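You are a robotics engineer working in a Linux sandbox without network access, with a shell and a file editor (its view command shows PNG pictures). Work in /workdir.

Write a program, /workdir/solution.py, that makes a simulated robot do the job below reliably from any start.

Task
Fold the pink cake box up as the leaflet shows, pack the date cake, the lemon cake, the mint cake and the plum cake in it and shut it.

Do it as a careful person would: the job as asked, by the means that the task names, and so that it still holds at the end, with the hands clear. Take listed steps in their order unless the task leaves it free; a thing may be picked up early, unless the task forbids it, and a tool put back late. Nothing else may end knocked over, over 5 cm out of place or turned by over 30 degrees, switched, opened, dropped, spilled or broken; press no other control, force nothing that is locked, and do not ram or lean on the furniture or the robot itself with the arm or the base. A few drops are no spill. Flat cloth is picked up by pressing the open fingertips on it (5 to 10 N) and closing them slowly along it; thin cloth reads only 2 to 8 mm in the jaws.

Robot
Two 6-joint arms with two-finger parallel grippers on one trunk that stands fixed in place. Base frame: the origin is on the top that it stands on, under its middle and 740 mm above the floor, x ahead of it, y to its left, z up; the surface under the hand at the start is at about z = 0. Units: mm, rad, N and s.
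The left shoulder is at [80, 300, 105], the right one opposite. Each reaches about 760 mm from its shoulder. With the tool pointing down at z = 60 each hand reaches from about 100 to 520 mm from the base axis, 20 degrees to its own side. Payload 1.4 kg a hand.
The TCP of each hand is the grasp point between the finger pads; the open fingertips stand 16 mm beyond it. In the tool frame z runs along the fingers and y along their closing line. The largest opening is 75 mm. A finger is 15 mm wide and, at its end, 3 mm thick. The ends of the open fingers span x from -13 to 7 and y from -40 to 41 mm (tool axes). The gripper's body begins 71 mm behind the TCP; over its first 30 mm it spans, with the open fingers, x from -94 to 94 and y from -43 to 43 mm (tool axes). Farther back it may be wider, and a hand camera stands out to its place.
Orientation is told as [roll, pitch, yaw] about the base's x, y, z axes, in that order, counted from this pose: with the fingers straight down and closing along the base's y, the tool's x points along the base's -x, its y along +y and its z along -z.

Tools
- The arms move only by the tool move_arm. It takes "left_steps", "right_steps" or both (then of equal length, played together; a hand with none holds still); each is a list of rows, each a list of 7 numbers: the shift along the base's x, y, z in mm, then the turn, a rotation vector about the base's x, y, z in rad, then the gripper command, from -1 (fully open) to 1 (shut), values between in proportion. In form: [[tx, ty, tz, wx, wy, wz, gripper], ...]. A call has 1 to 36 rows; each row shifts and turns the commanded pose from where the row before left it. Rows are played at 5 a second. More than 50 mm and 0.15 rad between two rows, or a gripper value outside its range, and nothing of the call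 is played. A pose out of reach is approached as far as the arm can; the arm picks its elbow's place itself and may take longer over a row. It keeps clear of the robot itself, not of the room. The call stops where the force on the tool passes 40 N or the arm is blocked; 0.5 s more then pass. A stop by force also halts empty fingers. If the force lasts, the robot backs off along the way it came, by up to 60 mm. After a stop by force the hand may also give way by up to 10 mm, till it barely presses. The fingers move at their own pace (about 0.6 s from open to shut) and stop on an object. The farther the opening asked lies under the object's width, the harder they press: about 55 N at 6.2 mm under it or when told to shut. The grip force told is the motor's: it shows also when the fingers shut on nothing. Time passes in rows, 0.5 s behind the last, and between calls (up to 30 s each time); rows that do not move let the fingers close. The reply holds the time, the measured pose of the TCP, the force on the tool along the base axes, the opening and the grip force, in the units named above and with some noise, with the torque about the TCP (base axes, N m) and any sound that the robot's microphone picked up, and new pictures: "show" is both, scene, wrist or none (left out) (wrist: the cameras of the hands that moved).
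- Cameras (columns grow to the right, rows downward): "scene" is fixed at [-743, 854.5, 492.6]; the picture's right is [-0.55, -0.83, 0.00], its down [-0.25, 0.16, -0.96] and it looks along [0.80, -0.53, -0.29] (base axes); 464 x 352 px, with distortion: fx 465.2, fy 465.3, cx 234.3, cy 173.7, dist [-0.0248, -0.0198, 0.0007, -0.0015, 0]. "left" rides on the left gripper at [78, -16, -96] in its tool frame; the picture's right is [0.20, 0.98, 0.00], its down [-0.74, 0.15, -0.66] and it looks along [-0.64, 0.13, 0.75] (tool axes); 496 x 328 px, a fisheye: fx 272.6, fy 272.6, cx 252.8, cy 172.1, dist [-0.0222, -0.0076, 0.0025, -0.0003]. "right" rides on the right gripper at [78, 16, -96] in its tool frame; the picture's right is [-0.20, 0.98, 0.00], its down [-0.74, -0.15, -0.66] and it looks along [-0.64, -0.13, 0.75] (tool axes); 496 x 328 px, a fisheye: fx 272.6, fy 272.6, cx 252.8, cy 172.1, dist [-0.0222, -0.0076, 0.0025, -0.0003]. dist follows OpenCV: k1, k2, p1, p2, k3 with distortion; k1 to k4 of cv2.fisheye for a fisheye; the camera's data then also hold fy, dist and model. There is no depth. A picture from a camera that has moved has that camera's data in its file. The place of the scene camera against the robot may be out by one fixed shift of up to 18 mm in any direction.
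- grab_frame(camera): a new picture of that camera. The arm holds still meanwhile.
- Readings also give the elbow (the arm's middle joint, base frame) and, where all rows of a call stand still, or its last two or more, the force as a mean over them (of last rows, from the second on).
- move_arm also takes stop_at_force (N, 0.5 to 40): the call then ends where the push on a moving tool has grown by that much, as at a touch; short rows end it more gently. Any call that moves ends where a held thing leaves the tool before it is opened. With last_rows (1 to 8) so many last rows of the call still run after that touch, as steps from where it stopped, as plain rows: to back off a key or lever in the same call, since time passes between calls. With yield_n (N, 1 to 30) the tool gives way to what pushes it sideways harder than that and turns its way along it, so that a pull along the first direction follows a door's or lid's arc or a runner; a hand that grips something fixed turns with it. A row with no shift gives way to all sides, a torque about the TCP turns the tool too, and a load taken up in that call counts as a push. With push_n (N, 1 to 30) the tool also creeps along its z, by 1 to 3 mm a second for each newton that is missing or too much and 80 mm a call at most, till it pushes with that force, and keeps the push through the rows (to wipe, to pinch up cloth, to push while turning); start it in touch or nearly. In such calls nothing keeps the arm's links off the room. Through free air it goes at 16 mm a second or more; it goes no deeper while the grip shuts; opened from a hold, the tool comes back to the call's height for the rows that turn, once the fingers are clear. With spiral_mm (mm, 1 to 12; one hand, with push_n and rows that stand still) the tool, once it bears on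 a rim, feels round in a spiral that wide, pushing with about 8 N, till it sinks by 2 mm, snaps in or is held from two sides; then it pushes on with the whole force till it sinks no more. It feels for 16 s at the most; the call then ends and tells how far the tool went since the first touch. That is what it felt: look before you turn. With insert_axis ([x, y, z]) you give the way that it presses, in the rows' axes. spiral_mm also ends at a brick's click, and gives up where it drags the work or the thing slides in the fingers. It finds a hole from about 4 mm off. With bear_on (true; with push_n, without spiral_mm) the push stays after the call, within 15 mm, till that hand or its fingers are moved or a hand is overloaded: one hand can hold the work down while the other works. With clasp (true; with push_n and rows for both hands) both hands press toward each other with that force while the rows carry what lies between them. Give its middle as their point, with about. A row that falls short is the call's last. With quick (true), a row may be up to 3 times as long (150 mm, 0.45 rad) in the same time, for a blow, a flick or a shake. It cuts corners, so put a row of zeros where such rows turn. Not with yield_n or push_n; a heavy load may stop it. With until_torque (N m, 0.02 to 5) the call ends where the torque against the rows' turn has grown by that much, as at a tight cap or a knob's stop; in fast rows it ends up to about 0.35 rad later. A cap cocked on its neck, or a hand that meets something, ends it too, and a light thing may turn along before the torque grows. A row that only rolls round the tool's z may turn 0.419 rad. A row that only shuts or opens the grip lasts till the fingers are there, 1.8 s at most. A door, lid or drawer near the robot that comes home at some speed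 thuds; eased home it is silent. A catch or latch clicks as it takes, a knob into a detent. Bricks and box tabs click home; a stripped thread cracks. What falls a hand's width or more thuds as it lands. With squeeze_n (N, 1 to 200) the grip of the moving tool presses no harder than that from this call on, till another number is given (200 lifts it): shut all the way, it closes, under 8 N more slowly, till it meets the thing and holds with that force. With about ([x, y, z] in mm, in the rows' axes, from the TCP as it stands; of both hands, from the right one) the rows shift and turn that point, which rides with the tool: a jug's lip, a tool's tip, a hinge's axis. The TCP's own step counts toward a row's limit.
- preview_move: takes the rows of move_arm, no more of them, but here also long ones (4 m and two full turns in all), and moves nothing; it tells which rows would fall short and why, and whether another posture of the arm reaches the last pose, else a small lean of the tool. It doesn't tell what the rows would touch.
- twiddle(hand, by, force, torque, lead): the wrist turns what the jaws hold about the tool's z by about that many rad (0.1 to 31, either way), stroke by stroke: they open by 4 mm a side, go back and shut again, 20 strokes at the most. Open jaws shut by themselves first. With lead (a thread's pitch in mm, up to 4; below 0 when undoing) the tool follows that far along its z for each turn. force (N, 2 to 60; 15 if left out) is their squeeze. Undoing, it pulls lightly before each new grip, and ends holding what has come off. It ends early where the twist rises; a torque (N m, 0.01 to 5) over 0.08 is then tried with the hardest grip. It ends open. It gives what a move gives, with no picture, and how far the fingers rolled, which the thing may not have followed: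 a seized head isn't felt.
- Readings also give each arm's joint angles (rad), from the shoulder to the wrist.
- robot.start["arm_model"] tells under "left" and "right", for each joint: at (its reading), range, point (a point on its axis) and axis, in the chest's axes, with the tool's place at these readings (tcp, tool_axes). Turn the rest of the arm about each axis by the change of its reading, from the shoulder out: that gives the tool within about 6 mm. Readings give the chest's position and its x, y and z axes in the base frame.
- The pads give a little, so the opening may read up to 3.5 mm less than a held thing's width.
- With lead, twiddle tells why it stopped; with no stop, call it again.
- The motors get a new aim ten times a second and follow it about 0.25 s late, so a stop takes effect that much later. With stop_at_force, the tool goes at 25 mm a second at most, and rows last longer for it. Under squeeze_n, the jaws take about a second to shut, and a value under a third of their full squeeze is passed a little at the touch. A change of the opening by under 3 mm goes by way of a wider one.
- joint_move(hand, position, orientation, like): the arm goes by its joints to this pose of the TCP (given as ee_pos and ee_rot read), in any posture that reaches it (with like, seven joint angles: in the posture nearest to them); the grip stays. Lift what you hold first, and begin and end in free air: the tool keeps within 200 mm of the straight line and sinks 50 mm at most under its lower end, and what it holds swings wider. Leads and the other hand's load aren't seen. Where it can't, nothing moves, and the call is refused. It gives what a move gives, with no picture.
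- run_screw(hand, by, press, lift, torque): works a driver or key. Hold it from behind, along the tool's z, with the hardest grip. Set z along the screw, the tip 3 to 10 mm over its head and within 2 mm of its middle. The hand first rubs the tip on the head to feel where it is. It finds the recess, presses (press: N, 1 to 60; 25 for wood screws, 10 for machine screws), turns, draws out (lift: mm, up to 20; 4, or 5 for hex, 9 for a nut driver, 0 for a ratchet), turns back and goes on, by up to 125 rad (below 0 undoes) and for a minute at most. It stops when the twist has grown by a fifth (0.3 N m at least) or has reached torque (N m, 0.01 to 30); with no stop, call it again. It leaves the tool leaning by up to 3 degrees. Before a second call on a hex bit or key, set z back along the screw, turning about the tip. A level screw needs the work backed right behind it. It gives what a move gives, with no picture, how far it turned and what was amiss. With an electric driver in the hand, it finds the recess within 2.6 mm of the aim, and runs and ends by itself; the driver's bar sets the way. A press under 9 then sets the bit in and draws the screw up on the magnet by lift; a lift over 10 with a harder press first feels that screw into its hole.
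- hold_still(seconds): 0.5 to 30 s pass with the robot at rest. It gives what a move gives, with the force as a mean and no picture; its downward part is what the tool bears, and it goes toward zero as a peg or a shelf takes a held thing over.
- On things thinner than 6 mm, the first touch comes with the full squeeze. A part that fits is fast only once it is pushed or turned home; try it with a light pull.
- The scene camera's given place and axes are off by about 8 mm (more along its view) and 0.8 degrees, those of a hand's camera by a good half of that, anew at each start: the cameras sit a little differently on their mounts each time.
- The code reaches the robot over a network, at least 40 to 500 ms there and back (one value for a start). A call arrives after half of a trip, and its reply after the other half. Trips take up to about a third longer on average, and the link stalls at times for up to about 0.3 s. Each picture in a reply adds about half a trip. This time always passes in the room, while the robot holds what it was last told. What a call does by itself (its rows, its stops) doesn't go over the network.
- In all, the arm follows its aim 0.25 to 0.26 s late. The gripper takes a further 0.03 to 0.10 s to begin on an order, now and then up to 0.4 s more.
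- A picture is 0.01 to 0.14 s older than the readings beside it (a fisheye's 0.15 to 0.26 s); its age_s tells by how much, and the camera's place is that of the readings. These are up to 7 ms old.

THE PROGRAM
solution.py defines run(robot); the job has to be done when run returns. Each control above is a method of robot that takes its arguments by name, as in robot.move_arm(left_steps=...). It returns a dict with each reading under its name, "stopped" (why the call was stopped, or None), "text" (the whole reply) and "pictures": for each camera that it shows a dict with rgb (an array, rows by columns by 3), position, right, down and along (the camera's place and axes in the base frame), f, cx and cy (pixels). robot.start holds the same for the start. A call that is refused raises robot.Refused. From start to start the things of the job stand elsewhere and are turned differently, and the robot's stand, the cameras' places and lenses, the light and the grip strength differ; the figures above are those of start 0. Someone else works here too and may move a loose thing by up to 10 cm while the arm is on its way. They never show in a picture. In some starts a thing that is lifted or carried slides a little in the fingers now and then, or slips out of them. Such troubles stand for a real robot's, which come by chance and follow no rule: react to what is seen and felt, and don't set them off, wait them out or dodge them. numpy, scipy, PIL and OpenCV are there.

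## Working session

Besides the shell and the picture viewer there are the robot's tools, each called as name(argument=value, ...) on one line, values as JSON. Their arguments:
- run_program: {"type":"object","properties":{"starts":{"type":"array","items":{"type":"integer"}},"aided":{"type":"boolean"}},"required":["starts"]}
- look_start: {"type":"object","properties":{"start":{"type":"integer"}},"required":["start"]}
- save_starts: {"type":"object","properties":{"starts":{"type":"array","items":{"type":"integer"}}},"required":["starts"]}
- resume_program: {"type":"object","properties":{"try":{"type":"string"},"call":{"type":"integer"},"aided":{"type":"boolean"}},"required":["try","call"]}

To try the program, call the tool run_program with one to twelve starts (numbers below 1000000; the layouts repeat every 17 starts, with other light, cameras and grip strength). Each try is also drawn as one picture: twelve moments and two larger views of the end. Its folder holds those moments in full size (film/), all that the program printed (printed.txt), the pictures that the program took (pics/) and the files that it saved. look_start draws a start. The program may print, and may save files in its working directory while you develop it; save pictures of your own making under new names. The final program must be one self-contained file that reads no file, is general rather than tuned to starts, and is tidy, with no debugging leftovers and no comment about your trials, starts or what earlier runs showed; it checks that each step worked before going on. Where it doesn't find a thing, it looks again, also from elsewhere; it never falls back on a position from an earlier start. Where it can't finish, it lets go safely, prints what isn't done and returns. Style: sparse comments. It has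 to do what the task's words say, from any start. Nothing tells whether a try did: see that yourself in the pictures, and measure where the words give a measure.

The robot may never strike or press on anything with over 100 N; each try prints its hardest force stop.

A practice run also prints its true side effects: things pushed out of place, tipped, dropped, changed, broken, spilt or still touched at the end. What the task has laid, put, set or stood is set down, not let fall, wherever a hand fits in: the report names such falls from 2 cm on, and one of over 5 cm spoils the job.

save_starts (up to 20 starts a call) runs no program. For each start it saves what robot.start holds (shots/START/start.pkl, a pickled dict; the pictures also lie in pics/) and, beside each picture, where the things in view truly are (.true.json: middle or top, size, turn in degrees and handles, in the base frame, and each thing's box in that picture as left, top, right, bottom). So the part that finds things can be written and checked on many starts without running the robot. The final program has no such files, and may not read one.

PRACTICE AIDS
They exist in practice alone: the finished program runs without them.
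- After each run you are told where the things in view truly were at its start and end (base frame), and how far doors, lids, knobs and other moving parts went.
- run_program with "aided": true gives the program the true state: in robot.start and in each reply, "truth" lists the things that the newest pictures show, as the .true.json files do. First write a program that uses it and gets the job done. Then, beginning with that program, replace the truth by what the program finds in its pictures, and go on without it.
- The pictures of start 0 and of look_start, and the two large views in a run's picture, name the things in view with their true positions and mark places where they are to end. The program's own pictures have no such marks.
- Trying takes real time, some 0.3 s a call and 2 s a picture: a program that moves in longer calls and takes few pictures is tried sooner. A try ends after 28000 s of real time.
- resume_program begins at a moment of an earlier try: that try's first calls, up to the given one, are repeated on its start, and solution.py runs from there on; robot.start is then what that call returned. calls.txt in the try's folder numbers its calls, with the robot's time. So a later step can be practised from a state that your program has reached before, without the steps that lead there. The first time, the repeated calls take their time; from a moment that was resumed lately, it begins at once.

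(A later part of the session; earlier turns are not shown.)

```bash
cd /workdir && cat src/kin.py src/room.py src/survey.py
```

```text
import re
import time
from contextlib import suppress
from itertools import product

import numpy as np
import cv2
from scipy import ndimage
from scipy.optimize import least_squares
from scipy.spatial import ConvexHull
from scipy.spatial.transform import Rotation

DEG = np.pi / 180
X, Y, Z = np.eye(3)
DOWN = np.diag([-1.0, 1.0, -1.0])
SIGN = {'left': 1, 'right': -1}
OTHER = {'left': 'right', 'right': 'left'}


def vec(*v):
    return np.array(v, float)


def unit(v):
    v = np.asarray(v, float)
    return v / np.linalg.norm(v)


def wrap(a):
    return (a + np.pi) % (2 * np.pi) - np.pi


def rot(v):
    return cv2.Rodrigues(np.asarray(v, float))[0]


def rotvec(R):
    return Rotation.from_matrix(R).as_rotvec()


def pose(p=(0, 0, 0), R=None):
    T = np.eye(4)
    T[:3, 3] = p
    if R is not None:
        T[:3, :3] = R
    return T


def inv(T):
    return pose(-T[:3, :3].T @ T[:3, 3], T[:3, :3].T)


def apply(T, p):
    return np.asarray(p, float) @ np.swapaxes(T[..., :3, :3], -1, -2) + (T[:3, 3] if T.ndim == 2 else T[..., None, :3, 3])


def turn_about(point, v):
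    R = rot(v)
    return pose(point - R @ point, R)


def frame(z, y):
    z = unit(z)
    y = unit(y - z * np.dot(y, z))
    return np.column_stack([np.cross(y, z), y, z])


def blend(A, B, s):
    R = rot(s * rotvec(B[:3, :3] @ A[:3, :3].T)) @ A[:3, :3]
    return pose(A[:3, 3] + s * (B[:3, 3] - A[:3, 3]), R)


def flat(x, y, yaw):
    T = np.tile(np.eye(4), np.shape(yaw) + (1, 1))
    T[..., 0, 0] = T[..., 1, 1] = np.cos(yaw)
    T[..., 0, 1], T[..., 1, 0], T[..., 0, 3], T[..., 1, 3] = -np.sin(yaw), np.sin(yaw), x, y
    return T


def heading(T):
    return np.arctan2(T[..., 1, 0], T[..., 0, 0])


def dot(a, b):
    return np.einsum('...i,...i', a, b)


def norm(a):
    return np.sqrt(dot(a, a))


Q_LO = vec(-2.58, -1.535, 0.30, -1.535, 0.035, -2.059)
Q_HI = vec(3.01, 2.059, 3.054, 1.535, 3.106, 2.059)
UPPER, FORE, FORE_RISE, WRIST, HAND, HAND_OFFSET = 264.0, 245.0, 60.0, 74.0, 166.3, 44.0
# Where the arms' feet stand by the robot's own reckoning, and by what the cameras have told so far
RECKONED = {side: vec(60, 300 * s, 105) for side, s in SIGN.items()}
FOOT = dict(RECKONED)
STIFFNESS = vec(80, 80, 80, 10, 10, 10) * 1000
UNREAD_GIVE = 0.115
FRICTION_LAG = vec(0.4, 0.65, 0.65, 0.45, 0.5, 0.45) * DEG


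def forward(side, q, feet=FOOT):
    """Tool poses, joint points and joint axes for any array of joint angles."""
    s = SIGN[side]
    q = np.moveaxis(np.asarray(q, float), -1, 0)[..., None]
    out = np.cos(q[0]) * X - s * np.sin(q[0]) * Y
    across = np.cos(q[0]) * Y + s * np.sin(q[0]) * X

    def link(angle):
        return np.sin(angle) * out + np.cos(angle) * Z

    fore, last = q[1] + q[2], q[1] + q[2] + q[3]
    shoulder = feet[side] + 20 * out
    elbow = shoulder + UPPER * link(q[1])
    wrist = elbow + FORE * link(fore) + FORE_RISE * link(fore - np.pi / 2)
    hand = wrist + WRIST * link(last)
    up = link(last - np.pi / 2)
    z = np.sin(q[4]) * link(last) - s * np.cos(q[4]) * across
    level = s * np.cos(q[4]) * link(last) + np.sin(q[4]) * across
    x = -np.cos(q[5]) * up - s * np.sin(q[5]) * level
    y = np.cos(q[5]) * level - s * np.sin(q[5]) * up
    T = np.zeros(z.shape[:-1] + (4, 4))
    T[..., :3, :] = np.stack([x, y, z, hand + HAND * z + HAND_OFFSET * x], -1)
    T[..., 3, 3] = 1
    return (T, np.stack([shoulder - 20 * out, shoulder, elbow, wrist, hand, hand], -2),
            np.stack([0 * z - s * Z, across, across, across, s * up, -s * z], -2))


def inverse(side, T, feet=FOOT):
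    """Joint angles for tool poses and their least distance (rad) from a limit; negative if out of reach."""
    s = SIGN[side]
    x, y, z, p = np.moveaxis(T[..., :3, :], -1, 0)
    hand = p - HAND * z - HAND_OFFSET * x - feet[side]
    az = np.arctan2(hand[..., 1], hand[..., 0])
    cos, sin = np.cos(az)[..., None], np.sin(az)[..., None]
    out, across = cos * X + sin * Y, cos * Y - sin * X
    pitch = np.pi / 2 - np.arctan2(dot(z, out), -z[..., 2])
    swing = np.arcsin(np.clip(dot(z, across), -1, 1))
    up = out * np.sin(pitch)[..., None] + Z * np.cos(pitch)[..., None]
    roll = np.arctan2(dot(y, up), -dot(x, up))
    r, h = dot(hand, out) - 20 - WRIST * np.cos(pitch), hand[..., 2] + WRIST * np.sin(pitch)
    fore, d = np.hypot(FORE, FORE_RISE), np.hypot(r, h)
    bend = np.arccos(np.clip((d * d - UPPER ** 2 - fore ** 2) / (2 * UPPER * fore), -1, 0.98))
    q2 = np.arctan2(r, h) - np.arctan2(fore * np.sin(bend), UPPER + fore * np.cos(bend))
    q3 = bend + np.arctan2(FORE_RISE, FORE)
    q = np.stack([-s * az, q2, q3, pitch - q2 - q3 + np.pi / 2, np.pi / 2 + s * swing, -s * roll], -1)
    return q, np.minimum(np.minimum(q - Q_LO, Q_HI - q).min(-1), (UPPER + fore - 3 - d) / 50)


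def jacobian(side, q, point=None):
    T, points, axes = forward(side, q)
    point = T[..., :3, 3] if point is None else point
    return np.concatenate([np.cross(axes, point[..., None, :] - points), axes], -1)


def read_pose(reply, side):
    return pose(reply[side + '_ee_pos'], Rotation.from_euler('xyz', reply[side + '_ee_rot']).as_matrix() @ DOWN)


def sag(side, q):
    """How far the hand's weight bends the joints beyond their readings."""
    return jacobian(side, q, apply(forward(side, q)[0], vec(-40, 0, -125)))[:, 2] * -14 * UNREAD_GIVE / STIFFNESS


def climb(score, start, spread, rounds=9, tries=400, keep=12):
    """Random search that narrows round by round; score takes rows of values and the width of the search (1 at first)."""
    rng, pool = np.random.default_rng(0), np.atleast_2d(start)
    for width in 0.62 ** np.arange(rounds):
        pool = np.vstack([pool, rng.choice(pool, tries) + rng.normal(size=(tries, pool.shape[1])) * spread * width])
        scores = score(pool, width)
        pool = pool[np.argsort(-scores)[:keep]]
    return pool[0], scores.max()


# Spheres that cover the hand (x, y, z, radius in the tool's frame; last column: which finger it rides on)
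HAND_SPHERES = np.array(
    [(x, f * y, z, r, f) for f in (1, -1) for x, y, z, r in (
        (0, 2, 11, 5), (-7, 3, -1, 11), (-4, 6, -20, 11), (-28, 5, -22, 12), (-4, 9, -44, 14), (-54, 10, -51, 19))]
    + [(x, y, -80, 26, 0) for x in (-12, -72) for y in (-22, 22)]
    + [(-44, 0, -125, 38, 0), (20, 0, -108, 12, 0), (48, 0, -102, 14, 0)], float)
ARM_RADII = vec(34, 34, 36, 49, 42, 32, 32, 42, 42, 43)
RADII = np.r_[HAND_SPHERES[:, 3], 19, ARM_RADII]
WARY_RADII = RADII + np.r_[np.zeros(len(RADII) - 10), 6, 6, 8, 12, 26, 15, 8, 4, 0, 0]
FINGERS = 12


def hand_spheres(T, opening, sign=0):
    local = np.vstack([HAND_SPHERES, (78, -16 * sign, -96, 0, 0)])
    local = local[:, :3] + Y * local[:, 4:] * np.asarray(opening, float)[..., None, None] / 2
    return local @ np.swapaxes(T[..., :3, :3], -1, -2) + T[..., None, :3, 3]


def spheres(side, q, opening):
    """Middles of the spheres that cover an arm; the first FINGERS of them are the fingers."""
    T, points, axes = forward(side, q)
    _, shoulder, elbow, wrist, hand, _ = np.moveaxis(points, -2, 0)
    fore = (wrist - elbow) / np.hypot(FORE, FORE_RISE)
    knee = elbow + 60 * fore + 45 * np.cross(fore, axes[..., 1, :])
    links = ([shoulder + s * (elbow - shoulder) for s in (0.3, 0.52, 0.74, 1)] + [knee + s * (wrist - knee) for s in (0, 0.35, 0.65, 1)]
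             + [hand, hand + 68 * SIGN[side] * axes[..., 4, :]])
    return np.concatenate([hand_spheres(T, opening, SIGN[side]), np.stack(links, -2)], -2)


def from_segment(p, a, b):
    s = np.clip(dot(p - a, b - a) / dot(b - a, b - a), 0, 1)
    return norm(p - a - s[..., None] * (b - a))


def from_block(p, low, high):
    d = np.maximum(low - p, p - high)
    return norm(np.maximum(d, 0)) + np.minimum(d.max(-1), 0)


def from_stand(p):
    """Distance from the mast and the arms' feet."""
    parts = [from_segment(p, vec(0, 0, 0), vec(0, 0, 45)) - 46, from_segment(p, vec(0, 0, 60), vec(-230, 0, 700)) - 26]
    return np.min(parts + [from_segment(p, foot * (1, 1, 0), foot) - 46 for foot in FOOT.values()], 0)


STAND_BALLS = np.vstack([np.linspace((0, 0, 0, 46), (0, 0, 40, 40), 3), np.linspace((0, 0, 60, 26), (-115, 0, 380, 26), 10)]
                        + [np.linspace((*foot[:2], 0, 55), (*foot, 50), 3) for foot in FOOT.values()])


def from_body(p):
    """Distance from the zone round the stand that the robot keeps its hands out of."""
    p = np.stack([p[..., 0], np.abs(p[..., 1]), p[..., 2]], -1)
    return np.min([from_segment(p, vec(0, 0, 0), vec(0, 0, 45)) - 54, from_segment(p, vec(0, 0, 60), vec(-230, 0, 700)) - 36,
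                   from_segment(p, vec(60, 300, 0), vec(60, 300, 100)) - 71, from_block(p, vec(-140, 195, 0), vec(94, 405, 43)) - 8], 0)


LEAFLET = vec(210, 96.5, 265)
RIDGE = 48.0


def from_leaflet(p, T):
    x, y, z = np.moveaxis(apply(inv(T), p), -1, 0)
    section, ridge = np.stack([y, z], -1), vec(RIDGE, LEAFLET[2] + 15)
    d = np.minimum(*(from_segment(section, vec(s * LEAFLET[1], 0), ridge) for s in (1, -1)))
    d = np.where(z < np.interp(y, [-LEAFLET[1], RIDGE, LEAFLET[1]], [0, ridge[1], 0]), -d, d)
    d = np.stack([d, np.abs(x) - LEAFLET[0]], -1)
    return norm(np.maximum(d, 0)) + np.minimum(d.max(-1), 0)


def from_panels(p, angles, names):
    """Distance of points in the box's frame from the named panels."""
    frames = panel_frames(angles)
    d = np.full(p.shape[:-1], np.inf)
    for name in names:
        outline = np.array(PANELS[name][3])
        d = np.minimum(d, from_block(apply(inv(frames[name]), p), vec(*outline.min(0), 0), vec(*outline.max(0), CARD)))
    return d


def between_arms(a, b):
    return (norm(a[..., :, None, :] - b[..., None, :, :]) - WARY_RADII[:, None] - WARY_RADII).min((-1, -2))


BOARD, CAKE = vec(85, 85, 9), vec(26, 26, 22)
CORNERS = np.array([(1, 1, 0), (-1, 1, 0), (-1, -1, 0), (1, -1, 0)], float)


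def apart(A, B, half):
    """How far the corners of a square lie apart in two poses."""
    return norm(apply(A, half * CORNERS) - apply(B, half * CORNERS)).max()


def from_cakes(p, cakes):
    return np.min([np.full(p.shape[:-1], np.inf), *(from_block(apply(inv(C), p), -CAKE, CAKE) for C in cakes)], 0)


class Room:
    """What stands on the table. The table itself is taken to reach only as far as things stand on it."""

    def __init__(self, things, belief, hands):
        self.leaflet, self.board, self.cakes = things['leaflet'], things['board'], {name: things[name] for name in FLAVOURS}
        self.belief, self.home, blank = belief, self.board, belief.box(belief.x)[0]
        feet = [foot + 55 * CORNERS for foot in (*FOOT.values(), 0 * X)]
        ground = np.vstack([apply(self.leaflet, CORNERS * LEAFLET), apply(self.board, CORNERS * BOARD), apply(blank, CORNERS * 130), *feet])
        self.table, self.air = (ConvexHull(p[:, :2]).equations for p in (ground, np.vstack([ground, apply(blank, CORNERS * 230), apply(self.board, CORNERS * 125), hands])))

    @staticmethod
    def beyond(p, edges):
        return (p[..., :2] @ edges[:, :2].T + edges[:, 2]).max(-1)

    def from_board(self, p):
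        return from_block(apply(inv(self.board), p), -BOARD, BOARD)

    def from_goods(self, p):
        d = np.full(p.shape[:-1], 50.0)
        low = p[..., 2] < 100
        d[low] = np.minimum(self.from_board(p[low]), from_cakes(p[low], self.cakes.values()))
        return np.maximum(d, p[..., 2] - BOARD[2] - CAKE[2])

    def gaps(self, P, busy=False):
        """Clearances of an arm's spheres from each kind of thing, the board and its cakes last; busy fingers may touch the table."""
        parts = ((lambda p: from_leaflet(p, self.leaflet) - 10, slice(None)), (lambda p: 55 - self.beyond(p, self.air), slice(None)),
                 (from_body, slice(-10)), (from_stand, slice(-7, None)), (lambda p: p[..., 2], slice(FINGERS * busy, None)), (self.from_goods, slice(-10)))
        return [(distance(P[..., part, :]) - RADII[part]).min(-1) for distance, part in parts]

    def for_box(self, B, points):
        """Least clearance of the box; flat card slides under the stand and may overhang a little."""
        p = apply(B, points)
        d = np.minimum(np.minimum(from_leaflet(p, self.leaflet) - 4, self.from_goods(p) - 8), 70 - self.beyond(p, self.table))
        return np.minimum(d, np.where(points[:, 2] > 5, from_stand(p), np.inf)).min(-1)


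LOOKOUT = vec(0, 0, 0.97, 1.5, np.pi / 2, 0)
# turn of the arm toward the other one, roll of the hand
LOOKS = [((0, 1.75), (0, 0), (0.87, 0), (0.87, -1.75), (0.25, -1.75)), ((0.55, -0.9), (0.45, 0), (0.6, 1.75), (0.25, 0.9))]


def find_blank(sights, belief):
    def fit(B):
        trial = Belief(belief.starts)
        trial.stir(0, B)
        return np.mean([trial.update(sights[k]) for k in np.argsort(-shares)[:2]]), B

    B, shares = locate('box', sights, belief, seeds(200 * X, 560, 40, range(0, 360, 12)), (20, 20, 0, 0.1))
    share, B = max(fit(B), fit(B @ flat(-151.5, 0, np.pi)), key=lambda pair: pair[0])
    if share < 0.7:
        raise Trouble('the box was not found')
    belief.stir(0, B)
    counts = np.array([len(belief.slopes(sight, belief.x)[1]) for sight in sights])
    for k in np.argsort(-counts)[:sum(counts > 40)]:
        belief.update(sights[k])


def find_things(sights, belief, things=None):
    things = dict(things or {name: locate(name, sights, belief, seeds(300 * X, 750, step, turns), (15, 15, 0, 0.1))[0]
                             for name, step, turns in (('leaflet', 30, range(0, 360, 10)), ('board', 20, range(0, 90, 15)))})
    for name in 'leaflet', 'board':
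        places = seeds(things[name][:3, 3], 260, 10, heading(things[name]) / DEG + vec(-4, 0, 4))
        things[name], shares = locate(name, sights, belief, places, (8, 8, 0, 0.04))
        if shares.sum() < 0.4:
            raise Trouble(f'the {name} was not found')
    for name in FLAVOURS:
        things[name] = locate(name, sights, belief, seeds(apply(things['board'], BOARD * Z), 100, 10, (0, 45)), (6, 6, 0, 0.3))[0]
    return things


class Survey(Hands):
    def survey(self):
        """Looks round from above all that stands on the table, then at the box from near, which also tells each arm's errors."""
        hands = np.vstack([arm.tip() + 40 * CORNERS for arm in self.arms.values()])
        lookouts, sights = {arm: np.r_[arm.q[0], LOOKOUT[1:]] for arm in self.arms.values()}, []
        for arm, q in lookouts.items():
            arm.swing([q], WIDE)
        for looks in LOOKS:
            for arm, q in lookouts.items():
                shots = []
                for turn, roll in looks:
                    arm.swing([q + (turn, 0, 0, 0, 0, roll)], WIDE)
                    shots.append(self.snap(arm))
                arm.seat = camera_seat([shot.view for shot in shots], arm.mount)
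                sights += [self.sight(arm, shot.q, shot.view) for shot in shots]
            try:
                find_blank(sights, self.belief)
                things = find_things(sights, self.belief)
                break
            except Trouble:
                if looks is LOOKS[-1]:
                    raise
        self.room = Room(things, self.belief, hands)
        for arm in self.arms.values():
            for x in 60, -150:
                with suppress(Trouble):
                    self.look_at(arm, apply(self.B, x * X))
                    sights.append(self.snap(arm))
                    self.belief.update(sights[-1])
        self.room = Room(find_things(sights, self.belief, things), self.belief, hands)
```

```bash
cd /workdir && cat src/dev.py src/t1.py src/t2.py tools/lib.py tools/mk.py tools/ed.py tools/p.sh
```

```text
import pickle, glob, os, traceback
np.set_printoptions(precision=1, suppress=True, linewidth=170)
PARTS = {'right side': 'side+', 'left side': 'side-', 'right front ear': 'fear+', 'left front ear': 'fear-', 'right back ear': 'bear+', 'left back ear': 'bear-', 'front wall': 'front', 'wall top': 'top', 'inner wall': 'inner', 'back wall': 'back', 'lid': 'lid', 'right lid wing': 'wing+', 'left lid wing': 'wing-', 'lid flap': 'tuck'}

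def xyh(B): return '(%.0f,%.0f,%.0f)' % (B[0, 3], B[1, 3], heading(B) / DEG)

class Spy:
    """wraps the robot: logs calls, keeps the truth"""
    def __init__(s, robot):
        s.robot = robot; s.start = robot.start
        if s.start.get('time', 1) > 0: s.start = dict(s.start if 'left_ee_pos' in s.start else robot.hold_still(seconds=0.5), pictures=pickle.load(open('/workdir/shots/1/start.pkl', 'rb'))['pictures'], truth=[])
        s.extra = int('left_ee_pos' not in robot.start); s.Refused = robot.Refused
        s.quiet = False; s.n = 0; s.log = []; s.known = {}; s.things = {}; s.B = None; s.marks = {}
        s.see(s.start)
    def __getattr__(s, name):
        def call(**kw):
            r = getattr(s.robot, name)(**kw); s.n += 1
            s.log.append(dict(r, n=s.n, call=name, kw=kw))
            extra = [l for l in r['text'].split('\n') if not l.startswith(('right_', 'left_', 'chest', 'time', 'left joints', 'right joints', 'stops so far')) and 'picture' not in l.lower() and not l.startswith(('truth', 'truly'))]
            if extra and name != 'grab_frame': print('   #%d' % s.n, *[e.replace('; the commanded pose is now the measured one', '')[:200] for e in extra][:3])
            if r.get('pictures'): s.see(r)
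            return r
        return call
    def see(s, r):
        o = []; s.fresh = set()
        for t in r.get('truth', []):
            s.things[t['name']] = t
            if t['name'] == 'pink cake box':
                B = flat(*t['centre'][:2], (t['yaw'] - 90) * DEG)
                if s.B is None or xyh(B) != xyh(s.B) or t.get('tilt'): o.insert(0, f"box {xyh(B)}" + (f" tilt {t['tilt']}" if t.get('tilt') else ''))
                s.B = B
            elif 'now' in t:
                k = PARTS.get(t['name'][14:], t['name'])
                if abs(t['now'] - s.known.get(k, 0)) > 0.9: o.append(f"{k}:{t['now']:.0f}")
                s.known[k] = t['now']; s.fresh.add(k)
        if o and not s.quiet: print('   #%d truth' % s.n, ', '.join(o))

class Dev(Job):
    def __init__(s, robot):
        s.spy = Spy(robot)
        Job.__init__(s, s.spy)
        s.L, s.R = s.arms['left'], s.arms['right']
        globals()['D'] = s
    known = property(lambda s: s.spy.known)
    def peek(s, *cams):
        for c in cams: s.spy.grab_frame(camera=getattr(c, 'side', c))
    def snap(s, arm):
        s.spy.quiet = True; sight = Job.snap(s, arm); s.spy.quiet = False
        sight.entry = s.spy.log[-1]
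        sight.entry['keep'] = dict(tag='', side=arm.side, q=sight.q, seat=arm.seat, mount=arm.mount, range=sight.range, view=sight.view.__dict__, offsets=s.belief.offsets(arm.side), things=dict(s.spy.things), known=dict(s.known), B=s.spy.B)
        return sight
    names = (); limit = 2000
    def see(s, arm, *names):
        s.names = names
        try: return Job.see(s, arm, *names)
        finally: s.names = ()
    def report(s, sight, share):
        b = s.belief; a = s.angles; names = s.names; T = s.spy.B
        if T is None: return print('   #%d see %s %.2f h%.1f' % (s.spy.n, sight.side[0], share, b.haze(sight, names)), xyh(s.B), *['%s %.0f~%.0f' % (k, a[k], b.doubt(k)) for k in names])
        D = inv(T) @ s.B
        print('   #%d see %s %.2f h%.1f' % (s.spy.n, sight.side[0], share, b.haze(sight, names)), xyh(T), 'd(%.0f,%.0f,%.1f)' % (*D[:2, 3], heading(D) / DEG),
              *['%s %.0f(%+.0f~%.0f)' % (k, s.known.get(k, 0), a[k] - s.known.get(k, 0), b.doubt(k)) + '?' * (k not in s.spy.fresh) for k in NAMES[1:] if k in names or k in s.spy.fresh and abs(a[k] - s.known[k]) > 7])
    def arrange(s, task):
        t = time.process_time(); plan = Job.arrange(s, task); s.note('  plan ' + traceback.extract_stack()[-3].name + ' %.0fs' % (time.process_time() - t), plan); return plan
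    def achieve(s, step, name):
        def logged(s, name):
            s.mark(s.spy.n)
            if s.L.reply['time'] > s.limit or s.rounds > 6: raise RuntimeError('dev limit')
            try: done = step(s, name)
            except Trouble as e: print('  TROUBLE #%d' % s.spy.n, str(e)[:90], [f.name for f in traceback.extract_tb(e.__traceback__)][1:]); raise
            print('DONE' if done else ' again', step.__name__, name, '#%d' % s.spy.n, 't%.0f cpu%.0f' % (s.L.reply['time'], time.process_time()), {k: round(v) for k, v in (s.known or s.angles).items() if abs(v) > 1.5 and not (k in TRAY and abs(v - 90) < 4)} if done else ''); return done
        Job.achieve(s, logged, name)
    def insist(s, arm, way, **o):
        Job.insist(s, arm, way, **o)
        parts = {'front': ('front', 'top', 'inner', 'fear+', 'fear-'), 'lid': ('back', 'lid', 'tuck')}.get(s.steps[0][2])
        if parts and s.spy.B is not None:
            s.spy.quiet = True; s.peek(arm); s.spy.quiet = False
            print('   #%d ins' % s.spy.n, xyh(s.spy.B), *['%s %.0f' % (k, s.known.get(k, 0)) + '?' * (k not in s.spy.fresh) for k in parts], 'miss', (s.B[:3, :3].T @ arm.miss).round(), 'F', (s.B[:3, :3].T @ arm.force).round(), 'o%.0f' % arm.opening)
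    def recover(s, name):
        try: Job.recover(s, name)
        except Trouble as e: print('  TROUBLE in recover #%d' % s.spy.n, str(e)[:90]); raise
    def note_cake(s, name, C, *a):
        t = s.spy.things.get(name + ' cake'); Job.note_cake(s, name, C, *a)
        print('   #%d cake' % s.spy.n, name, xyh(C), 'z%.0f' % C[2, 3], 'in' + xyh(s.packed[name]) if name in s.packed else '', *(['true', vec(*t['centre']) - 11 * Z, t['yaw'], t.get('tilt') or ''] if t else []))
    def spot_board(s, arm, way):
        T = Job.spot_board(s, arm, way); t = s.spy.things.get('cake board')
        print('  draw #%d' % s.spy.n, way.style, 'seen', xyh(T), 'kept', xyh(s.room.board), *(['true', t['centre'][:2], t['yaw']] if t else [])); return T
    def carry(s, name, side, place, pick, drop):
        print('  carry', name, side, xyh(inv(s.B) @ place), 'tilt %.0f' % (np.arccos(-pick[2, 2]) / DEG)); Job.carry(s, name, side, place, pick, drop)
    def reach_for(s, arm, name, way):
        if way.style: print('  shove', name, 'r%.0f' % norm((s.cakes[name][:3, 3] - FOOT[arm.side])[:2]), way.style)
        return Job.reach_for(s, arm, name, way)
    def note(s, tag, plan):
        print(tag, xyh(plan.B), plan.side, *['z%s x%s' % (v[:3, 2], v[:3, 0]) if isinstance(v, np.ndarray) and v.ndim == 2 else '%.0f' % v if isinstance(v, float) else v for v in (plan.way.style if isinstance(plan.way.style, tuple) else [plan.way.style])], round(plan.score), '' if plan.hold is None else plan.hold.style if isinstance(plan.hold, Way) else 'hold %s' % apply(inv(plan.B) @ plan.hold, TIP)[:2].round())
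    def mark(s, tag):
        own = {k: v for k, v in s.__dict__.items() if k not in ('robot', 'spy', 'arms', 'L', 'R', 'holding', 'belief', 'steps')}
        s.spy.marks[tag] = pickle.dumps(dict(n=s.spy.n, known=dict(s.known), things=dict(s.spy.things), B=s.spy.B, holding=s.holding and s.holding.side, belief=s.belief.__dict__, own=dict(own, room={k: v for k, v in s.room.__dict__.items() if k != 'belief'}), left=len(s.steps),
                                arms={h: {k: v for k, v in a.__dict__.items() if k not in ('robot', 'other', 'belief', 'view', 'rest')} for h, a in s.arms.items()}))
    def resume(s, run, tag):
        m = pickle.loads(pickle.load(open(f'/workdir/runs/{run}/marks.pkl', 'rb'))[tag])
        s.spy.n, s.spy.known, s.spy.things, s.spy.B = m['n'] + s.spy.extra, m['known'], m['things'], m['B']
        s.belief.__dict__.update(m['belief']); s.steps = s.steps[-m['left']:]
        for h, a in s.arms.items(): a.__dict__.update(m['arms'][h])
        s.__dict__.update(m['own']); s.room = Room.__new__(Room); s.room.__dict__.update(m['own']['room'], belief=s.belief); s.holding = m['holding'] and s.arms[m['holding']]
    def rep(s, arm, H, tag=''):
        w = arm.at; p = apply(inv(H), arm.tip(w['finger']))
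        print('   #%d' % s.spy.n, tag, 'tip', p, 'err', p - apply(inv(H), w['p']), 'F', (H[:3, :3].T @ arm.force).round(), 'o', arm.opening, 'g', arm.reply[arm.side + '_grip_force'])
    def stepwise(s, arm, way, H, cuts=None, cams=None):
        cuts = range(1, len(way.points)) if cuts is None else cuts
        for i, j in zip([0, *cuts], [*cuts, None]):
            s.insist(arm, way[i:j].placed(H))
            s.rep(arm, H); s.peek(*(cams or [arm]))

_update, _stir = Belief.update, Belief.stir
def _logged_update(b, sight):
    prior = pickle.dumps(b.__dict__); share = _update(b, sight)
    if b is D.belief and hasattr(sight, 'entry'):
        sight.entry['keep'].update(prior=prior, post=pickle.dumps(b.__dict__), share=share, names=D.names); D.report(sight, share)
    return share
def _logged_stir(b, shift, B=None, creases=0.0):
    if B is not None and shift: print('  slide', xyh(b.box(b.x)[0]), '->', xyh(B))
    _stir(b, shift, B, creases)
Belief.update, Belief.stir = _logged_update, _logged_stir

def run(robot):
    d = Dev(robot)
    try: main(d)
    except Exception: print('END', traceback.format_exc()[-700:])
    finally:
        pickle.dump(d.spy.log, open('log.pkl', 'wb')); pickle.dump(d.spy.marks, open('marks.pkl', 'wb')); print(' ' * 3000)

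def main(d):
    d.survey()
    print('survey', xyh(d.room.leaflet), xyh(d.room.board), [(t['centre'][:2], t['yaw']) for k, t in d.spy.things.items() if k in ('cake box leaflet', 'cake board')])
    d.work()
    print('END all done')

def main(d):
    d.survey()
    print('survey', xyh(d.room.leaflet), xyh(d.room.board), [(t['centre'][:2], t['yaw']) for k, t in d.spy.things.items() if k in ('cake box leaflet', 'cake board')], FOOT['left'].round())
    if d.room.board[0, 3] > 715 and d.room.board[1, 3] > 0:
        d.steps = [s for s in d.steps if s[1] is Job.pack]
    d.work()
    print('END all done')
import sys,pickle,glob,json,os
sys.path.insert(0,'/workdir/tools')
from mont import mont
import starts
for _f in open('/workdir/src/LIB').read().split(): exec(compile(open(f'/workdir/src/{_f}.py').read(),_f+'.py','exec'))
_bi=Belief.__init__
def _init(b,st=None):
    _bi(b,st or {h:vec(0,.435,1.292,1.421,1.564,0) for h in SIGN})
    if st is None: b.levers={h:(0*a,c) for h,(a,c) in b.levers.items()}
Belief.__init__=_init
np.set_printoptions(precision=2,suppress=True,linewidth=170)
def rundir(n=None):
    if isinstance(n,tuple): return '/workdir/runs/%03d_start%d'%n
    return sorted(glob.glob('/workdir/runs/*' if n is None else f'/workdir/runs/{int(n):03d}_*'),key=lambda s:int(os.path.basename(s).split('_')[0]))[-1]
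def log(n=None): return pickle.load(open(rundir(n)+'/log.pkl','rb'))
def bgr(a): return np.ascontiguousarray(a[...,::-1])
LEAF={6:(560,-160,175),13:(220,-560,120),15:(675,-134,174)}
def layout(s):
    T=starts.truth(s); t=T['pink cake box']; B=flat(*t['centre'][:2],(t['yaw']-90)*DEG)
    t=T.get('cake box leaflet'); l=(*t['centre'][:2],t['yaw']) if t else LEAF[s]
    c=np.array([T[n+' cake']['centre'] for n in('date','lemon','mint','plum')]); m=c.mean(0); v=c[0]-m
    b=Belief(); b.stir(0,B)
    d=starts.load(s); hands=np.vstack([vec(*d[h+'_ee_pos'])+40*CORNERS for h in SIGN])
    things={n:pose(9*Z)@flat(*T[n+' cake']['centre'][:2],T[n+' cake']['yaw']*DEG) for n in FLAVOURS}
    return Room(dict(things,leaflet=flat(l[0],l[1],l[2]*DEG),board=flat(m[0],m[1],np.arctan2(v[1],v[0])+np.pi/4)),b,hands),B
ALL=[0,1,2,20,4,5,6,7,8,9,10,11,12,13,14,15,16]
def xyh(B): return '(%d,%d,%d)'%(B[0,3],B[1,3],heading(B)/DEG)

def why(room, side, B, way):
    """the limiting terms of ease for one way"""
    keys=way.keys(); T=B@keys.poses(); op=keys.openings(); F=np.array([w['force'] for w in keys.points])@B[:3,:3].T
    q,reach=inverse(side,T); tips=T[:,:3,3]+T[:,:3,:3]@TIP; J=jacobian(side,q,tips)[...,:3]; bend=dot(J,F[:,None])/STIFFNESS
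    P=spheres(side,q,op); lim=np.minimum(q-Q_LO,Q_HI-q)
    return dict(reach=round(200*reach.min()),joint=int(lim.min(0).argmin()),jl=round(200*lim.min()),leaf=round((from_leaflet(P,room.leaflet)-8-RADII).min()),room=np.min(room.gaps(P,True),-1).round(),defl=round(3*(98-norm((J*bend[...,None]).sum(-2))).min()))
FOLDED=dict({n:0 for n in PANELS},**{n:90 for n in('side+','side-','fear+','fear-','bear+','bear-','front','top','inner')})
FLAPPED=dict(FOLDED,**{'wing+':75,'wing-':75,'tuck':88})
exec(open('/workdir/tools/kept.py').read())
def mark(run,start,n=None,left=None):
    M={k:pickle.loads(v) for k,v in pickle.load(open(rundir((run,start))+'/marks.pkl','rb')).items()}
    m=M[n] if n is not None else [v for v in M.values() if v['left']==left][0]
    b=Belief(); b.__dict__.update(m['belief']); FOOT.update(b.feet(b.x))
    room=Room.__new__(Room); room.__dict__.update(m['own']['room'],belief=b)
    return m,room,*b.box(b.x)
def sub(f,*pairs):
    p='/workdir/src/'+f+'.py'; s=open(p).read()
    for a,b in zip(pairs[::2],pairs[1::2]):
        assert s.count(a)==1,(f,s.count(a),a[:80])
        s=s.replace(a,b)
    open(p,'w').write(s)
def cut(f,a,b,new):
    """replace from a up to (not including) b; b None: to the end"""
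    p='/workdir/src/'+f+'.py'; s=open(p).read()
    assert s.count(a)==1,(f,s.count(a),a)
    i=s.index(a); j=len(s) if b is None else s.index(b,i+1)
    open(p,'w').write(s[:i]+new+s[j:])
def add(f,new): open('/workdir/src/'+f+'.py','a').write(new)
#!/bin/bash
# printed output of all starts of the last run (or run $R), filtered by grep pattern $1
cd /workdir; n=${R:-$(ls -d runs/* | sort -V | tail -1 | sed 's/runs.//;s/_.*//')}; date +%H:%M
for d in runs/${n}_start${S:-*}; do echo "## $d"; grep -v '^ *$' $d/printed.txt | grep -E "${1:-.}" | cut -c1-${W:-150} | tail -${N:-60}; done
```

```bash
cd /workdir && cat src/find.py && grep -n "def \|^class\|^[A-Z_]* =" src/see.py && sed -n '/def stir/,/def points/p' src/see.py | head -70
```

```text
# Colours as log(red / green) + j log(green / blue)
WHITE, FLAVOURS = 0.06 + 0.2j, {'date': 0.47 + 0.57j, 'lemon': 0.18 + 1.15j, 'mint': -0.45 + 0.5j, 'plum': 0.46 - 0.38j}


def likeness(sight, name):
    """For each pixel, how much (0 to 1) it looks like the named thing."""
    light = np.log(sight.rgb + 6)
    if name == 'board':
        level = (np.percentile(light[..., 0], 80) - 0.3 - light[..., 0]) / 0.6
    elif name in FLAVOURS:
        ratio = ((light[..., :2] - light[..., 1:]) @ (1, 1j) - WHITE) / (FLAVOURS[name] - WHITE)
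        level = np.clip(1.5 * np.abs(ratio) - 0.3, 0, 1) * np.minimum(2.2 - np.abs(np.angle(ratio)) / 0.3, 1)
    else:
        level = sight.pink / 0.3
    return np.clip(level, 0, 1).astype(np.float32)


def ring(n):
    return flat(0, 0, np.arange(n) * 2 * np.pi / n)[:, :3, 0]


def square(half, alongs):
    return np.array([(half * n + along * np.cross(Z, n), n) for n in ring(4) for along in alongs])


def leaflet_marks():
    face = frame(np.cross(X, (0, LEAFLET[1] + RIDGE, LEAFLET[2])), Z)
    marks = [((x, y, 0) + n * (30, 20, 0), n) for x in range(-160, 161, 80) for y in (66, 197) for n in ring(6) if (x, y) != (160, 66)]
    return np.vstack([marks, square(37, (-20, 20)) + [(160, 66, 0), (0, 0, 0)]]) @ face.T - [LEAFLET * Y, 0 * Y]


def cake_marks(radius=4):
    """The label's rim, then the rounded edges, which count only where they are seen side-on."""
    marks, core = [(21 * n + CAKE * Z, -n) for n in ring(16)], CAKE - radius
    for n, a in product(ring(4), (0, 30, 60)):
        side, c, s = np.cross(Z, n), np.cos(a * DEG), np.sin(a * DEG)
        edges = [(core[0] * n + along * side + z * Z, normal) for along in (-15, 0, 15) for z, normal in ((core[2], c * Z + s * n), (radius, c * n - s * Z))]
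        marks += [(p + radius * normal, normal) for p, normal in edges + [(core[0] * (n + side) + z * Z, c * n + s * side) for z in (7, 15)]]
    return np.array(marks), np.arange(len(marks)) >= 16


def box_marks(angles):
    F = np.array(list(panel_frames(angles).values())[1:])
    R = F[OWNER, :3, :3]
    plain = (JOINED < 0) | (dot(R[:, :, 2], F[JOINED, :3, 2]) < 0.8)
    return np.stack([dot(R, SPOT[:, None]) + F[OWNER, :3, 3], dot(R, OUTWARD[:, None])], 1)[plain][::4]


def pattern(name, angles):
    """Points on a thing's outlines with their outward directions, which of them lie on rounded edges, and how far (mm) to either side to compare."""
    if name in FLAVOURS:
        return *cake_marks(), (1.8, 7)
    if name == 'board':
        return square(85, range(-60, 61, 30)) + [5 * Z, 0 * Z], False, (4, 14)
    return (leaflet_marks(), False, (9, 20)) if name == 'leaflet' else (box_marks(angles), False, (5, 40))


def standing(x):
    """Poses from rows of x, y, z, heading."""
    T = flat(x[..., 0], x[..., 1], x[..., 3])
    T[..., 2, 3] = x[..., 2]
    return T


def seeds(middle, reach, step, turns):
    span = np.arange(-reach, reach + 1, step)
    return np.array([(x, y, 0, turn * DEG) for x in span for y in span if np.hypot(x, y) <= reach for turn in turns]) + (*middle, 0)


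def locate(name, sights, belief, places, spread):
    """Searches pictures for a thing round the given places; returns its pose and how much of its outline (0 to 1) each one shows."""
    marks, rounded, reaches = pattern(name, belief.box(belief.x)[1])
    shots = [(sight, forward(sight.side, sight.q + belief.offsets(sight.side))[0] @ sight.seat, likeness(sight, name)) for sight in sights]

    def shares(x, width):
        T = standing(x)
        p, normals = apply(T, marks[:, 0]), marks[:, 1] @ np.swapaxes(T[:, :3, :3], 1, 2)
        for sight, C, image in shots:
            rays, share = p - C[:3, 3], np.zeros(len(x))
            near = sight.view.inside(sight.view.project(p.mean(1), C), -60)
            if near.any():
                distance = norm(rays[near])
                weight = np.clip(1 - rounded * np.abs(dot(rays[near], normals[near])) / distance * 2, 0, 1)
                inner, outer = (sight.view.project(p[near] + s * np.interp(width, (0, 1), reaches) * normals[near], C) for s in (-1, 1))
                seen = sight.shows(inner, distance) & sight.shows(outer, distance)
                share[near] = dot(seen * weight, sample(image, inner) - sample(image, outer) - 0.1) / weight.sum(-1)
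            yield share

    scores = np.concatenate([sum(shares(part, 1)) for part in np.array_split(places, len(places) // 3000 + 1)])
    x = climb(lambda x, width: sum(shares(x, width)), places[np.argsort(-scores)[:40]], spread, 7, 600, 30)[0]
    return standing(x), np.ravel(list(shares(x[None], 0.2)))
3:NAMES = list(PANELS)
4:CARRIES = np.eye(len(NAMES), dtype=bool)
7:BORDERS = np.array([np.resize(ConvexHull(outline).equations, (8, 3)) for *_, outline in PANELS.values()])
8:HINGE_POINTS = np.array([(*point, CARD / 2, 1) for _, point, _, _ in PANELS.values()])
9:HINGE_AXES = np.array([(out[1], -out[0], 0, 0) for _, _, out, _ in PANELS.values()], float)
12:def outline_samples(step=7):
29:def crossings(frames, eye, points, margin):
39:class Edges:
42:    def __init__(self, sight, C, B, angles):
67:FINGER = np.array([(5.8, 0, 16), (6.6, 2.6, 16), (6.6, 7.4, -11.3), (6.8, 22.2, -47), (-59.7, 2.9, -45), (-4, -0.7, 16), (7, 24, -59), (-70, 24, -60), (-70, 2, -60)])
68:RAIL = np.array([(-27, y, -63) for y in range(-90, 91, 30)] + [(-27, y, -110) for y in range(90, -91, -30)], float)
71:def finger_outlines(opening):
75:def camera_seat(views, mount):
83:    def contrast(x, width):
92:class Sight:
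95:    def __init__(self, view, side, q, seat, opening, balls):
107:    def shows(self, uv, distance):
111:    def offsets(self, edges, reach):
126:CREASES = slice(3, 2 + len(NAMES))
127:JOINTS = {side: slice(CREASES.stop + 12 * i, CREASES.stop + 12 * (i + 1)) for i, side in enumerate(SIGN)}
128:FOUND = 0.62
132:class Belief:
135:    def __init__(self, starts):
142:    def box(x):
145:    def offsets(self, side, x=None):
148:    def feet(self, x):
152:    def doubt(self, name):
155:    def expect(self, name, angle, doubt):
161:    def stir(self, shift, B=None, creases=0.0):
167:    def suspect(self, B=None, **angles):
172:    def moved(self, side, q):
179:    def slopes(self, sight, x):
192:    def haze(self, sight, names, P=None):
201:    def promise(self, sight, names):
205:    def refine(self, sight, x, firmness, reaches):
222:    def update(self, sight):
    def stir(self, shift, B=None, creases=0.0):
        self.P[:3, :3] += np.diag(vec(shift, shift, shift / 3) ** 2)
        self.P[CREASES, CREASES] += np.diag([(creases * (name not in self.fixed)) ** 2 for name in NAMES[1:]])
        if B is not None:
            self.x[:3] = B[0, 3], B[1, 3], heading(B) / DEG

    def suspect(self, B=None, **angles):
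        """Notes another state that the next pictures are to be tried against."""
        B, angles = self.box(self.x)[0] if B is None else B, dict(self.box(self.x)[1], **angles)
        self.suspects.append([B[0, 3], B[1, 3], self.x[2] + wrap(heading(B) - self.x[2] * DEG) / DEG, *(angles[name] for name in NAMES[1:])])

    def moved(self, side, q):
        play = np.arange(len(self.x))[JOINTS[side]][6:]
        fade = np.ones(len(self.x))
        fade[play] = 0.7 * np.exp(-norm(q - self.postures[side]))
        self.x, self.P, self.postures[side] = self.x * fade, self.P * fade * fade[:, None], q
        self.P[play, play] += (1 - fade[play] ** 2) * JOINT_PLAY ** 2

    def slopes(self, sight, x):
        """The edges in view, and how they move across the picture with each part of the state."""
        T, points, axes = forward(sight.side, sight.q + self.offsets(sight.side, x), self.feet(x))
        edges = Edges(sight, T @ sight.seat, *self.box(x))
        slope = dot(sight.view.project(edges.p + 0.1 * np.eye(3)[:, None], T @ sight.seat) - edges.uv, edges.normal).T / 0.1
        points = np.vstack([dot(edges.frames, HINGE_POINTS[:, None])[:, :3], points])
        axes = np.vstack([Z, dot(edges.frames, HINGE_AXES[:, None])[1:, :3], -axes])
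        swing = (np.cross(edges.p, slope) @ axes.T + slope @ np.cross(points, axes).T) * DEG
        J = np.zeros((len(slope), len(x)))
        J[:, :CREASES.stop] = np.hstack([slope[:, :2], swing[:, :-6] * CARRIES.T[edges.owner]])
        J[:, JOINTS[sight.side]] = np.hstack([swing[:, -6:] + slope @ self.levers[sight.side][0], swing[:, -6:]])
        return edges, J

    def haze(self, sight, names, P=None):
        """The doubt about the hand's place over the box and about the named creases; under 1 is good enough."""
        P = self.P if P is None else P
        tip, J = apply(forward(sight.side, sight.q)[0], TIP), np.zeros((3, len(self.x)))
        J[:, :3] = -np.column_stack([X, Y, np.cross(Z, tip - self.x[:3]) * DEG])
        lever = jacobian(sight.side, sight.q, tip)[:, :3].T * DEG
        J[:, JOINTS[sight.side]] = np.hstack([lever - self.levers[sight.side][0], lever])
        return np.sqrt(max([np.trace(J @ P @ J.T) / 16] + [np.diag(P)[2 + NAMES.index(name)] / 16 for name in names]))

    def promise(self, sight, names):
        edges, J = self.slopes(sight, self.x)
        return self.haze(sight, names, np.linalg.inv(np.linalg.inv(self.P) + J.T @ (J * 0.2 * (edges.weight * edges.sure)[:, None])))

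    def refine(self, sight, x, firmness, reaches):
        """Gauss-Newton from x: the state, its information, its score and the share of the sure outline that was found."""
        for reach in reaches:
            edges, J = self.slopes(sight, x)
            if len(J) < 4 or x[CREASES].max() > 140:
                return x, firmness, -99.0, 0.0
            miss, plain = sight.offsets(edges, reach)
            step = np.zeros(len(x))
            for scale in reach, reach / 2, reach / 3:
                w = plain * edges.weight * np.where(edges.sure, 0.5, 0.12) / (1 + ((miss - J @ step) / max(scale, 1.5)) ** 2) ** 2
                H = J.T @ (J * w[:, None]) + firmness
                step = np.linalg.solve(H, J.T @ (w * miss) - firmness @ (x - self.x))
            x = x + step
        found = plain * np.exp(-0.5 * (miss / 1.5) ** 2)
        score = np.where(edges.sure, 1.7 * found - 0.7, 0.6 * found - 0.15) @ edges.weight - (x - self.x) @ firmness @ (x - self.x) / 3
        return x, H, score, (found * edges.sure) @ edges.weight / (edges.sure @ edges.weight + 4)

    def update(self, sight):
        """Fits the box to a picture from many starts; returns the share of its outline that was found."""
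        self.moved(sight.side, sight.q)
        firmness, doubt, rng = np.linalg.inv(self.P), np.sqrt(np.diag(self.P)), np.random.default_rng(0)
        fits = [self.refine(sight, np.r_[x, self.x[len(x):]], firmness, (20, 10, 5, 3)) for x in [self.x, *self.suspects]]
        for _ in range(1 + (doubt[CREASES].max() > 5)):
            starts = np.tile(max(fits, key=lambda fit: fit[2])[0], (int(min(4 + doubt[0] ** 2 / 12, 150)), 1))
            starts[:, :3] = self.x[:3] + rng.normal(size=(len(starts), 3)) * (doubt[:3] + (3, 3, 1))
            fits += [self.refine(sight, x, firmness, (30, 20, 10, 5, 3)) for x in starts]
```

```bash
cd /workdir && for r in 122 121 120; do R=$r W=130 N=14 tools/p.sh "click|ins .* front" | awk '/^##/{print;next}{print}' | grep -B1 -A1 -E "click|^##" | cut -c1-140 ; done | head -120
```

```text
10:06
## runs/122_start0
   #187 ins (222,79,24) front 30 top 36 inner 1 fear+ 72 fear- 72 miss [4. 2. 2.] F [ 0. -0.  2.] o40
--
   #206 ins (223,80,25) front 90 top 70 inner 110 fear+ 90 fear- 90 miss [ 2.  9. -9.] F [ 1. -2.  5.] o8
   #207 heard: click, click
   #208 ins (223,80,24) front 90 top 80 inner 100 fear+ 90 fear- 90 miss [2. 6. 1.] F [ -3.  -1. -17.] o9
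--
   #212 ins (223,80,24) front 89 top 86 inner 93 fear+ 90 fear- 90 miss [-1. -0. -2.] F [ 0. -2.  1.] o7
## runs/122_start10
   #259 ins (300,175,25) front 28 top 40 inner 2 fear+ 72 fear- 72 miss [ 2.  2. -1.] F [ 1. -0.  2.] o40
--
   #270 ins (301,176,25) front 90 top 77 inner 103 fear+ 90 fear- 90 miss [  0.  10. -10.] F [ 2. -1.  5.] o8
   #271 heard: click, click
   #272 ins (301,176,25) front 90 top 81 inner 100 fear+ 90 fear- 90 miss [3. 6. 1.] F [ -1.  -3. -18.] o10
--
   #276 ins (301,176,25) front 89 top 88 inner 91 fear+ 90 fear- 90 miss [ 0. -2. -1.] F [ 0. -1.  2.] o5
## runs/122_start12
   #181 ins (241,106,23) front 34 top 37 inner 2 fear+ 72 fear- 72 miss [-0.  0. -1.] F [ 2. -2.  3.] o40
--
   #202 ins (242,106,22) front 90 top 70 inner 108 fear+ 90 fear- 90 miss [-0. -1. -1.] F [-0.  0.  2.] o6
## runs/122_start13
   #176 ins (283,-110,-63) front 78 top 82 inner 11 fear+ 109 fear- 110 miss [-8. -4.  8.] F [  2.   1. -10.] o38
--
   #187 ins (284,-111,-63) front 90 top 80 inner 99 fear+ 90 fear- 90 miss [ 2. -2.  0.] F [1. 0. 1.] o30
   #188 heard: click, click
   #189 ins (284,-111,-63) front 89 top 82 inner 97 fear+ 90 fear- 90 miss [-1. -1.  2.] F [-0.  0.  1.] o6
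## runs/122_start14
   #174 ins (302,137,36) front 73 top 94 inner 12 fear+ 89 fear- 102 miss [-3.  3.  1.] F [ 4. -1. -9.] o38
--
   #185 ins (303,137,36) front 90 top 74 inner 107 fear+ 90 fear- 90 miss [ 1. 13. -5.] F [ 0. -3.  1.] o8
   #186 heard: click, click
   #187 ins (303,137,36) front 90 top 80 inner 100 fear+ 90 fear- 90 miss [ 2. 10.  0.] F [ -1.  -1. -19.] o9
--
   #191 ins (303,137,36) front 89 top 90 inner 89 fear+ 90 fear- 90 miss [-1. -0. -2.] F [-0. -0.  1.] o6
## runs/122_start16
## runs/122_start2
   #193 ins (225,124,32) front 32 top 36 inner 2 fear+ 72 fear- 72 miss [ 3.  4. -2.] F [1. 1. 2.] o40
--
   #206 ins (226,124,33) front 90 top 68 inner 112 fear+ 90 fear- 90 miss [ 1.  5. -8.] F [-0. -3.  6.] o8
   #207 heard: click, click
   #208 ins (226,124,33) front 90 top 81 inner 100 fear+ 90 fear- 90 miss [ 2.  3. -0.] F [ -1.  -1. -17.] o9
--
   #212 ins (226,124,33) front 89 top 90 inner 89 fear+ 90 fear- 90 miss [-2.  0. -0.] F [ 1. -0.  2.] o6
## runs/122_start20
   #169 ins (317,-122,-53) front 87 top 72 inner 13 fear+ 109 fear- 110 miss [-10.  -2.   8.] F [  2.   2. -10.] o38
--
   #174 ins (317,-122,-53) front 90 top 98 inner 56 fear+ 90 fear- 90 miss [ -5. -13.  -1.] F [  1.  -0. -10.] o30
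   #188 heard: click, click
   #189 ins (297,-95,-55) front 90 top 80 inner 99 fear+ 90 fear- 90 miss [ 21.  -4. -20.] F [-0.  1. -1.] o37
--
   #202 ins (297,-94,-55) front 89 top 86 inner 93 fear+ 90 fear- 90 miss [-4. -1.  0.] F [-0.  0.  2.] o6
## runs/122_start32
## runs/122_start33
## runs/122_start4
   #205 ins (294,174,19) front 28 top 40 inner 1 fear+ 73 fear- 72 miss [ 1.  4. -3.] F [-0.  0.  0.] o40
--
   #220 ins (294,174,19) front 90 top 70 inner 110 fear+ 90 fear- 90 miss [ 0. 11. -9.] F [-0. -1.  5.] o8
   #221 heard: click, click
   #222 ins (294,174,19) front 90 top 80 inner 100 fear+ 90 fear- 90 miss [ 2.  8. -0.] F [ -1.  -4. -18.] o10
--
   #226 ins (294,174,19) front 89 top 84 inner 95 fear+ 90 fear- 90 miss [ 0. -2. -2.] F [-1.  0.  1.] o7
## runs/122_start5
   #173 ins (231,122,32) front 91 top 74 inner 11 fear+ 116 fear- 114 miss [-11.   2.   6.] F [  5.  -1. -11.] o37
--
   #180 ins (231,122,32) front 90 top 72 inner 108 fear+ 90 fear- 90 miss [ 3.  8. -3.] F [ 1. -1.  1.] o8
   #181 heard: click, click
   #182 ins (231,122,32) front 90 top 80 inner 101 fear+ 90 fear- 90 miss [4. 5. 2.] F [ -2.  -1. -20.] o9
10:06
## runs/121_start*
10:06
## runs/120_start0
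   #269 ins (213,145,47) front 80 top 93 inner 13 fear+ 89 fear- 94 miss [-6. -0. -1.] F [ 6. -2. -6.] o37
--
   #280 ins (213,145,47) front 90 top 80 inner 100 fear+ 90 fear- 90 miss [-1. -1. -3.] F [ 0. -0.  2.] o30
   #281 heard: click, click
   #282 ins (213,145,47) front 90 top 80 inner 98 fear+ 90 fear- 90 miss [-0. -2. -2.] F [-1. -0.  2.] o6
## runs/120_start1
   #208 ins (248,79,23) front 82 top 92 inner 13 fear+ 89 fear- 99 miss [-9. -1. -1.] F [ 6. -1. -7.] o37
--
   #219 ins (248,79,23) front 90 top 77 inner 102 fear+ 90 fear- 90 miss [ 0.  0. -3.] F [ 1. -1.  1.] o30
   #220 heard: click, click
   #221 ins (248,79,23) front 89 top 83 inner 96 fear+ 90 fear- 90 miss [-2. -3. -3.] F [-0.  0.  1.] o6
## runs/120_start11
   #185 ins (250,91,19) front 69 top 95 inner 13 fear+ 94 fear- 90 miss [0. 1. 1.] F [  1.   0. -10.] o37
--
   #198 ins (251,91,19) front 90 top 75 inner 105 fear+ 90 fear- 90 miss [ 2.  8. -3.] F [ 2. -3.  2.] o8
   #199 heard: click, click
   #200 ins (251,91,19) front 90 top 80 inner 101 fear+ 90 fear- 90 miss [ 1.  3. -0.] F [ -2.  -0. -17.] o9
--
   #204 ins (251,91,19) front 89 top 84 inner 95 fear+ 90 fear- 90 miss [-1.  0. -2.] F [ 1. -0.  1.] o6
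## runs/120_start12
   #191 ins (228,36,56) front 83 top 77 inner 24 fear+ 96 fear- 89 miss [-2.  1.  3.] F [ 3. -1. -9.] o38
--
   #202 ins (228,36,56) front 90 top 79 inner 100 fear+ 90 fear- 90 miss [ 1. -1. -1.] F [-1.  1.  2.] o30
   #203 heard: click, click
   #204 ins (228,36,56) front 89 top 86 inner 93 fear+ 90 fear- 90 miss [-1.  1. -1.] F [-0. -0.  2.] o6
## runs/120_start14
   #154 ins (299,137,37) front 79 top 93 inner 13 fear+ 96 fear- 94 miss [-5.  1. -0.] F [ 3. -1. -8.] o38
--
   #161 ins (299,137,37) front 90 top 72 inner 108 fear+ 90 fear- 90 miss [-1.  8. -2.] F [ 2. -3.  2.] o8
   #162 heard: click, click
   #163 ins (299,137,37) front 90 top 80 inner 100 fear+ 90 fear- 90 miss [0. 5. 1.] F [ -0.   1. -20.] o9
--
   #167 ins (299,137,37) front 89 top 83 inner 96 fear+ 90 fear- 90 miss [-2. -2. -1.] F [-0.  0.  1.] o7
## runs/120_start15
   #240 ins (254,144,4) front 62 top 14 inner 107 fear+ 108 fear- 104 miss [ 4.  2. 22.] F [ -1.  -6. -23.] o46
--
   #303 ins (248,144,4) front 89 top 36 inner 115 fear+ 90 fear- 90 miss [-8.  4.  1.] F [ -1.  -2. -13.] o30
## runs/120_start16
## runs/120_start2
   #205 ins (263,124,30) front 88 top 92 inner 14 fear+ 101 fear- 90 miss [ 1. -1. 12.] F [ -2.  -1. -21.] o36
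--
   #237 ins (264,124,30) front 90 top 79 inner 100 fear+ 90 fear- 90 miss [ 0.  1. -2.] F [-0. -1.  1.] o30
   #238 heard: click, click
   #239 ins (264,124,30) front 89 top 82 inner 97 fear+ 90 fear- 90 miss [-3. -2. -3.] F [1. 1. 2.] o6
## runs/120_start4
   #313 ins (245,99,17) front 76 top 94 inner 8 fear+ 111 fear- 89 miss [-8.  5.  1.] F [ 5. -1. -7.] o37
--
   #350 ins (245,99,17) front 84 top 93 inner 9 fear+ 106 fear- 90 miss [-8.  3. -5.] F [ 3. -2. -2.] o52grep: runs/121_start*/printed.txt: No such file or directory
```

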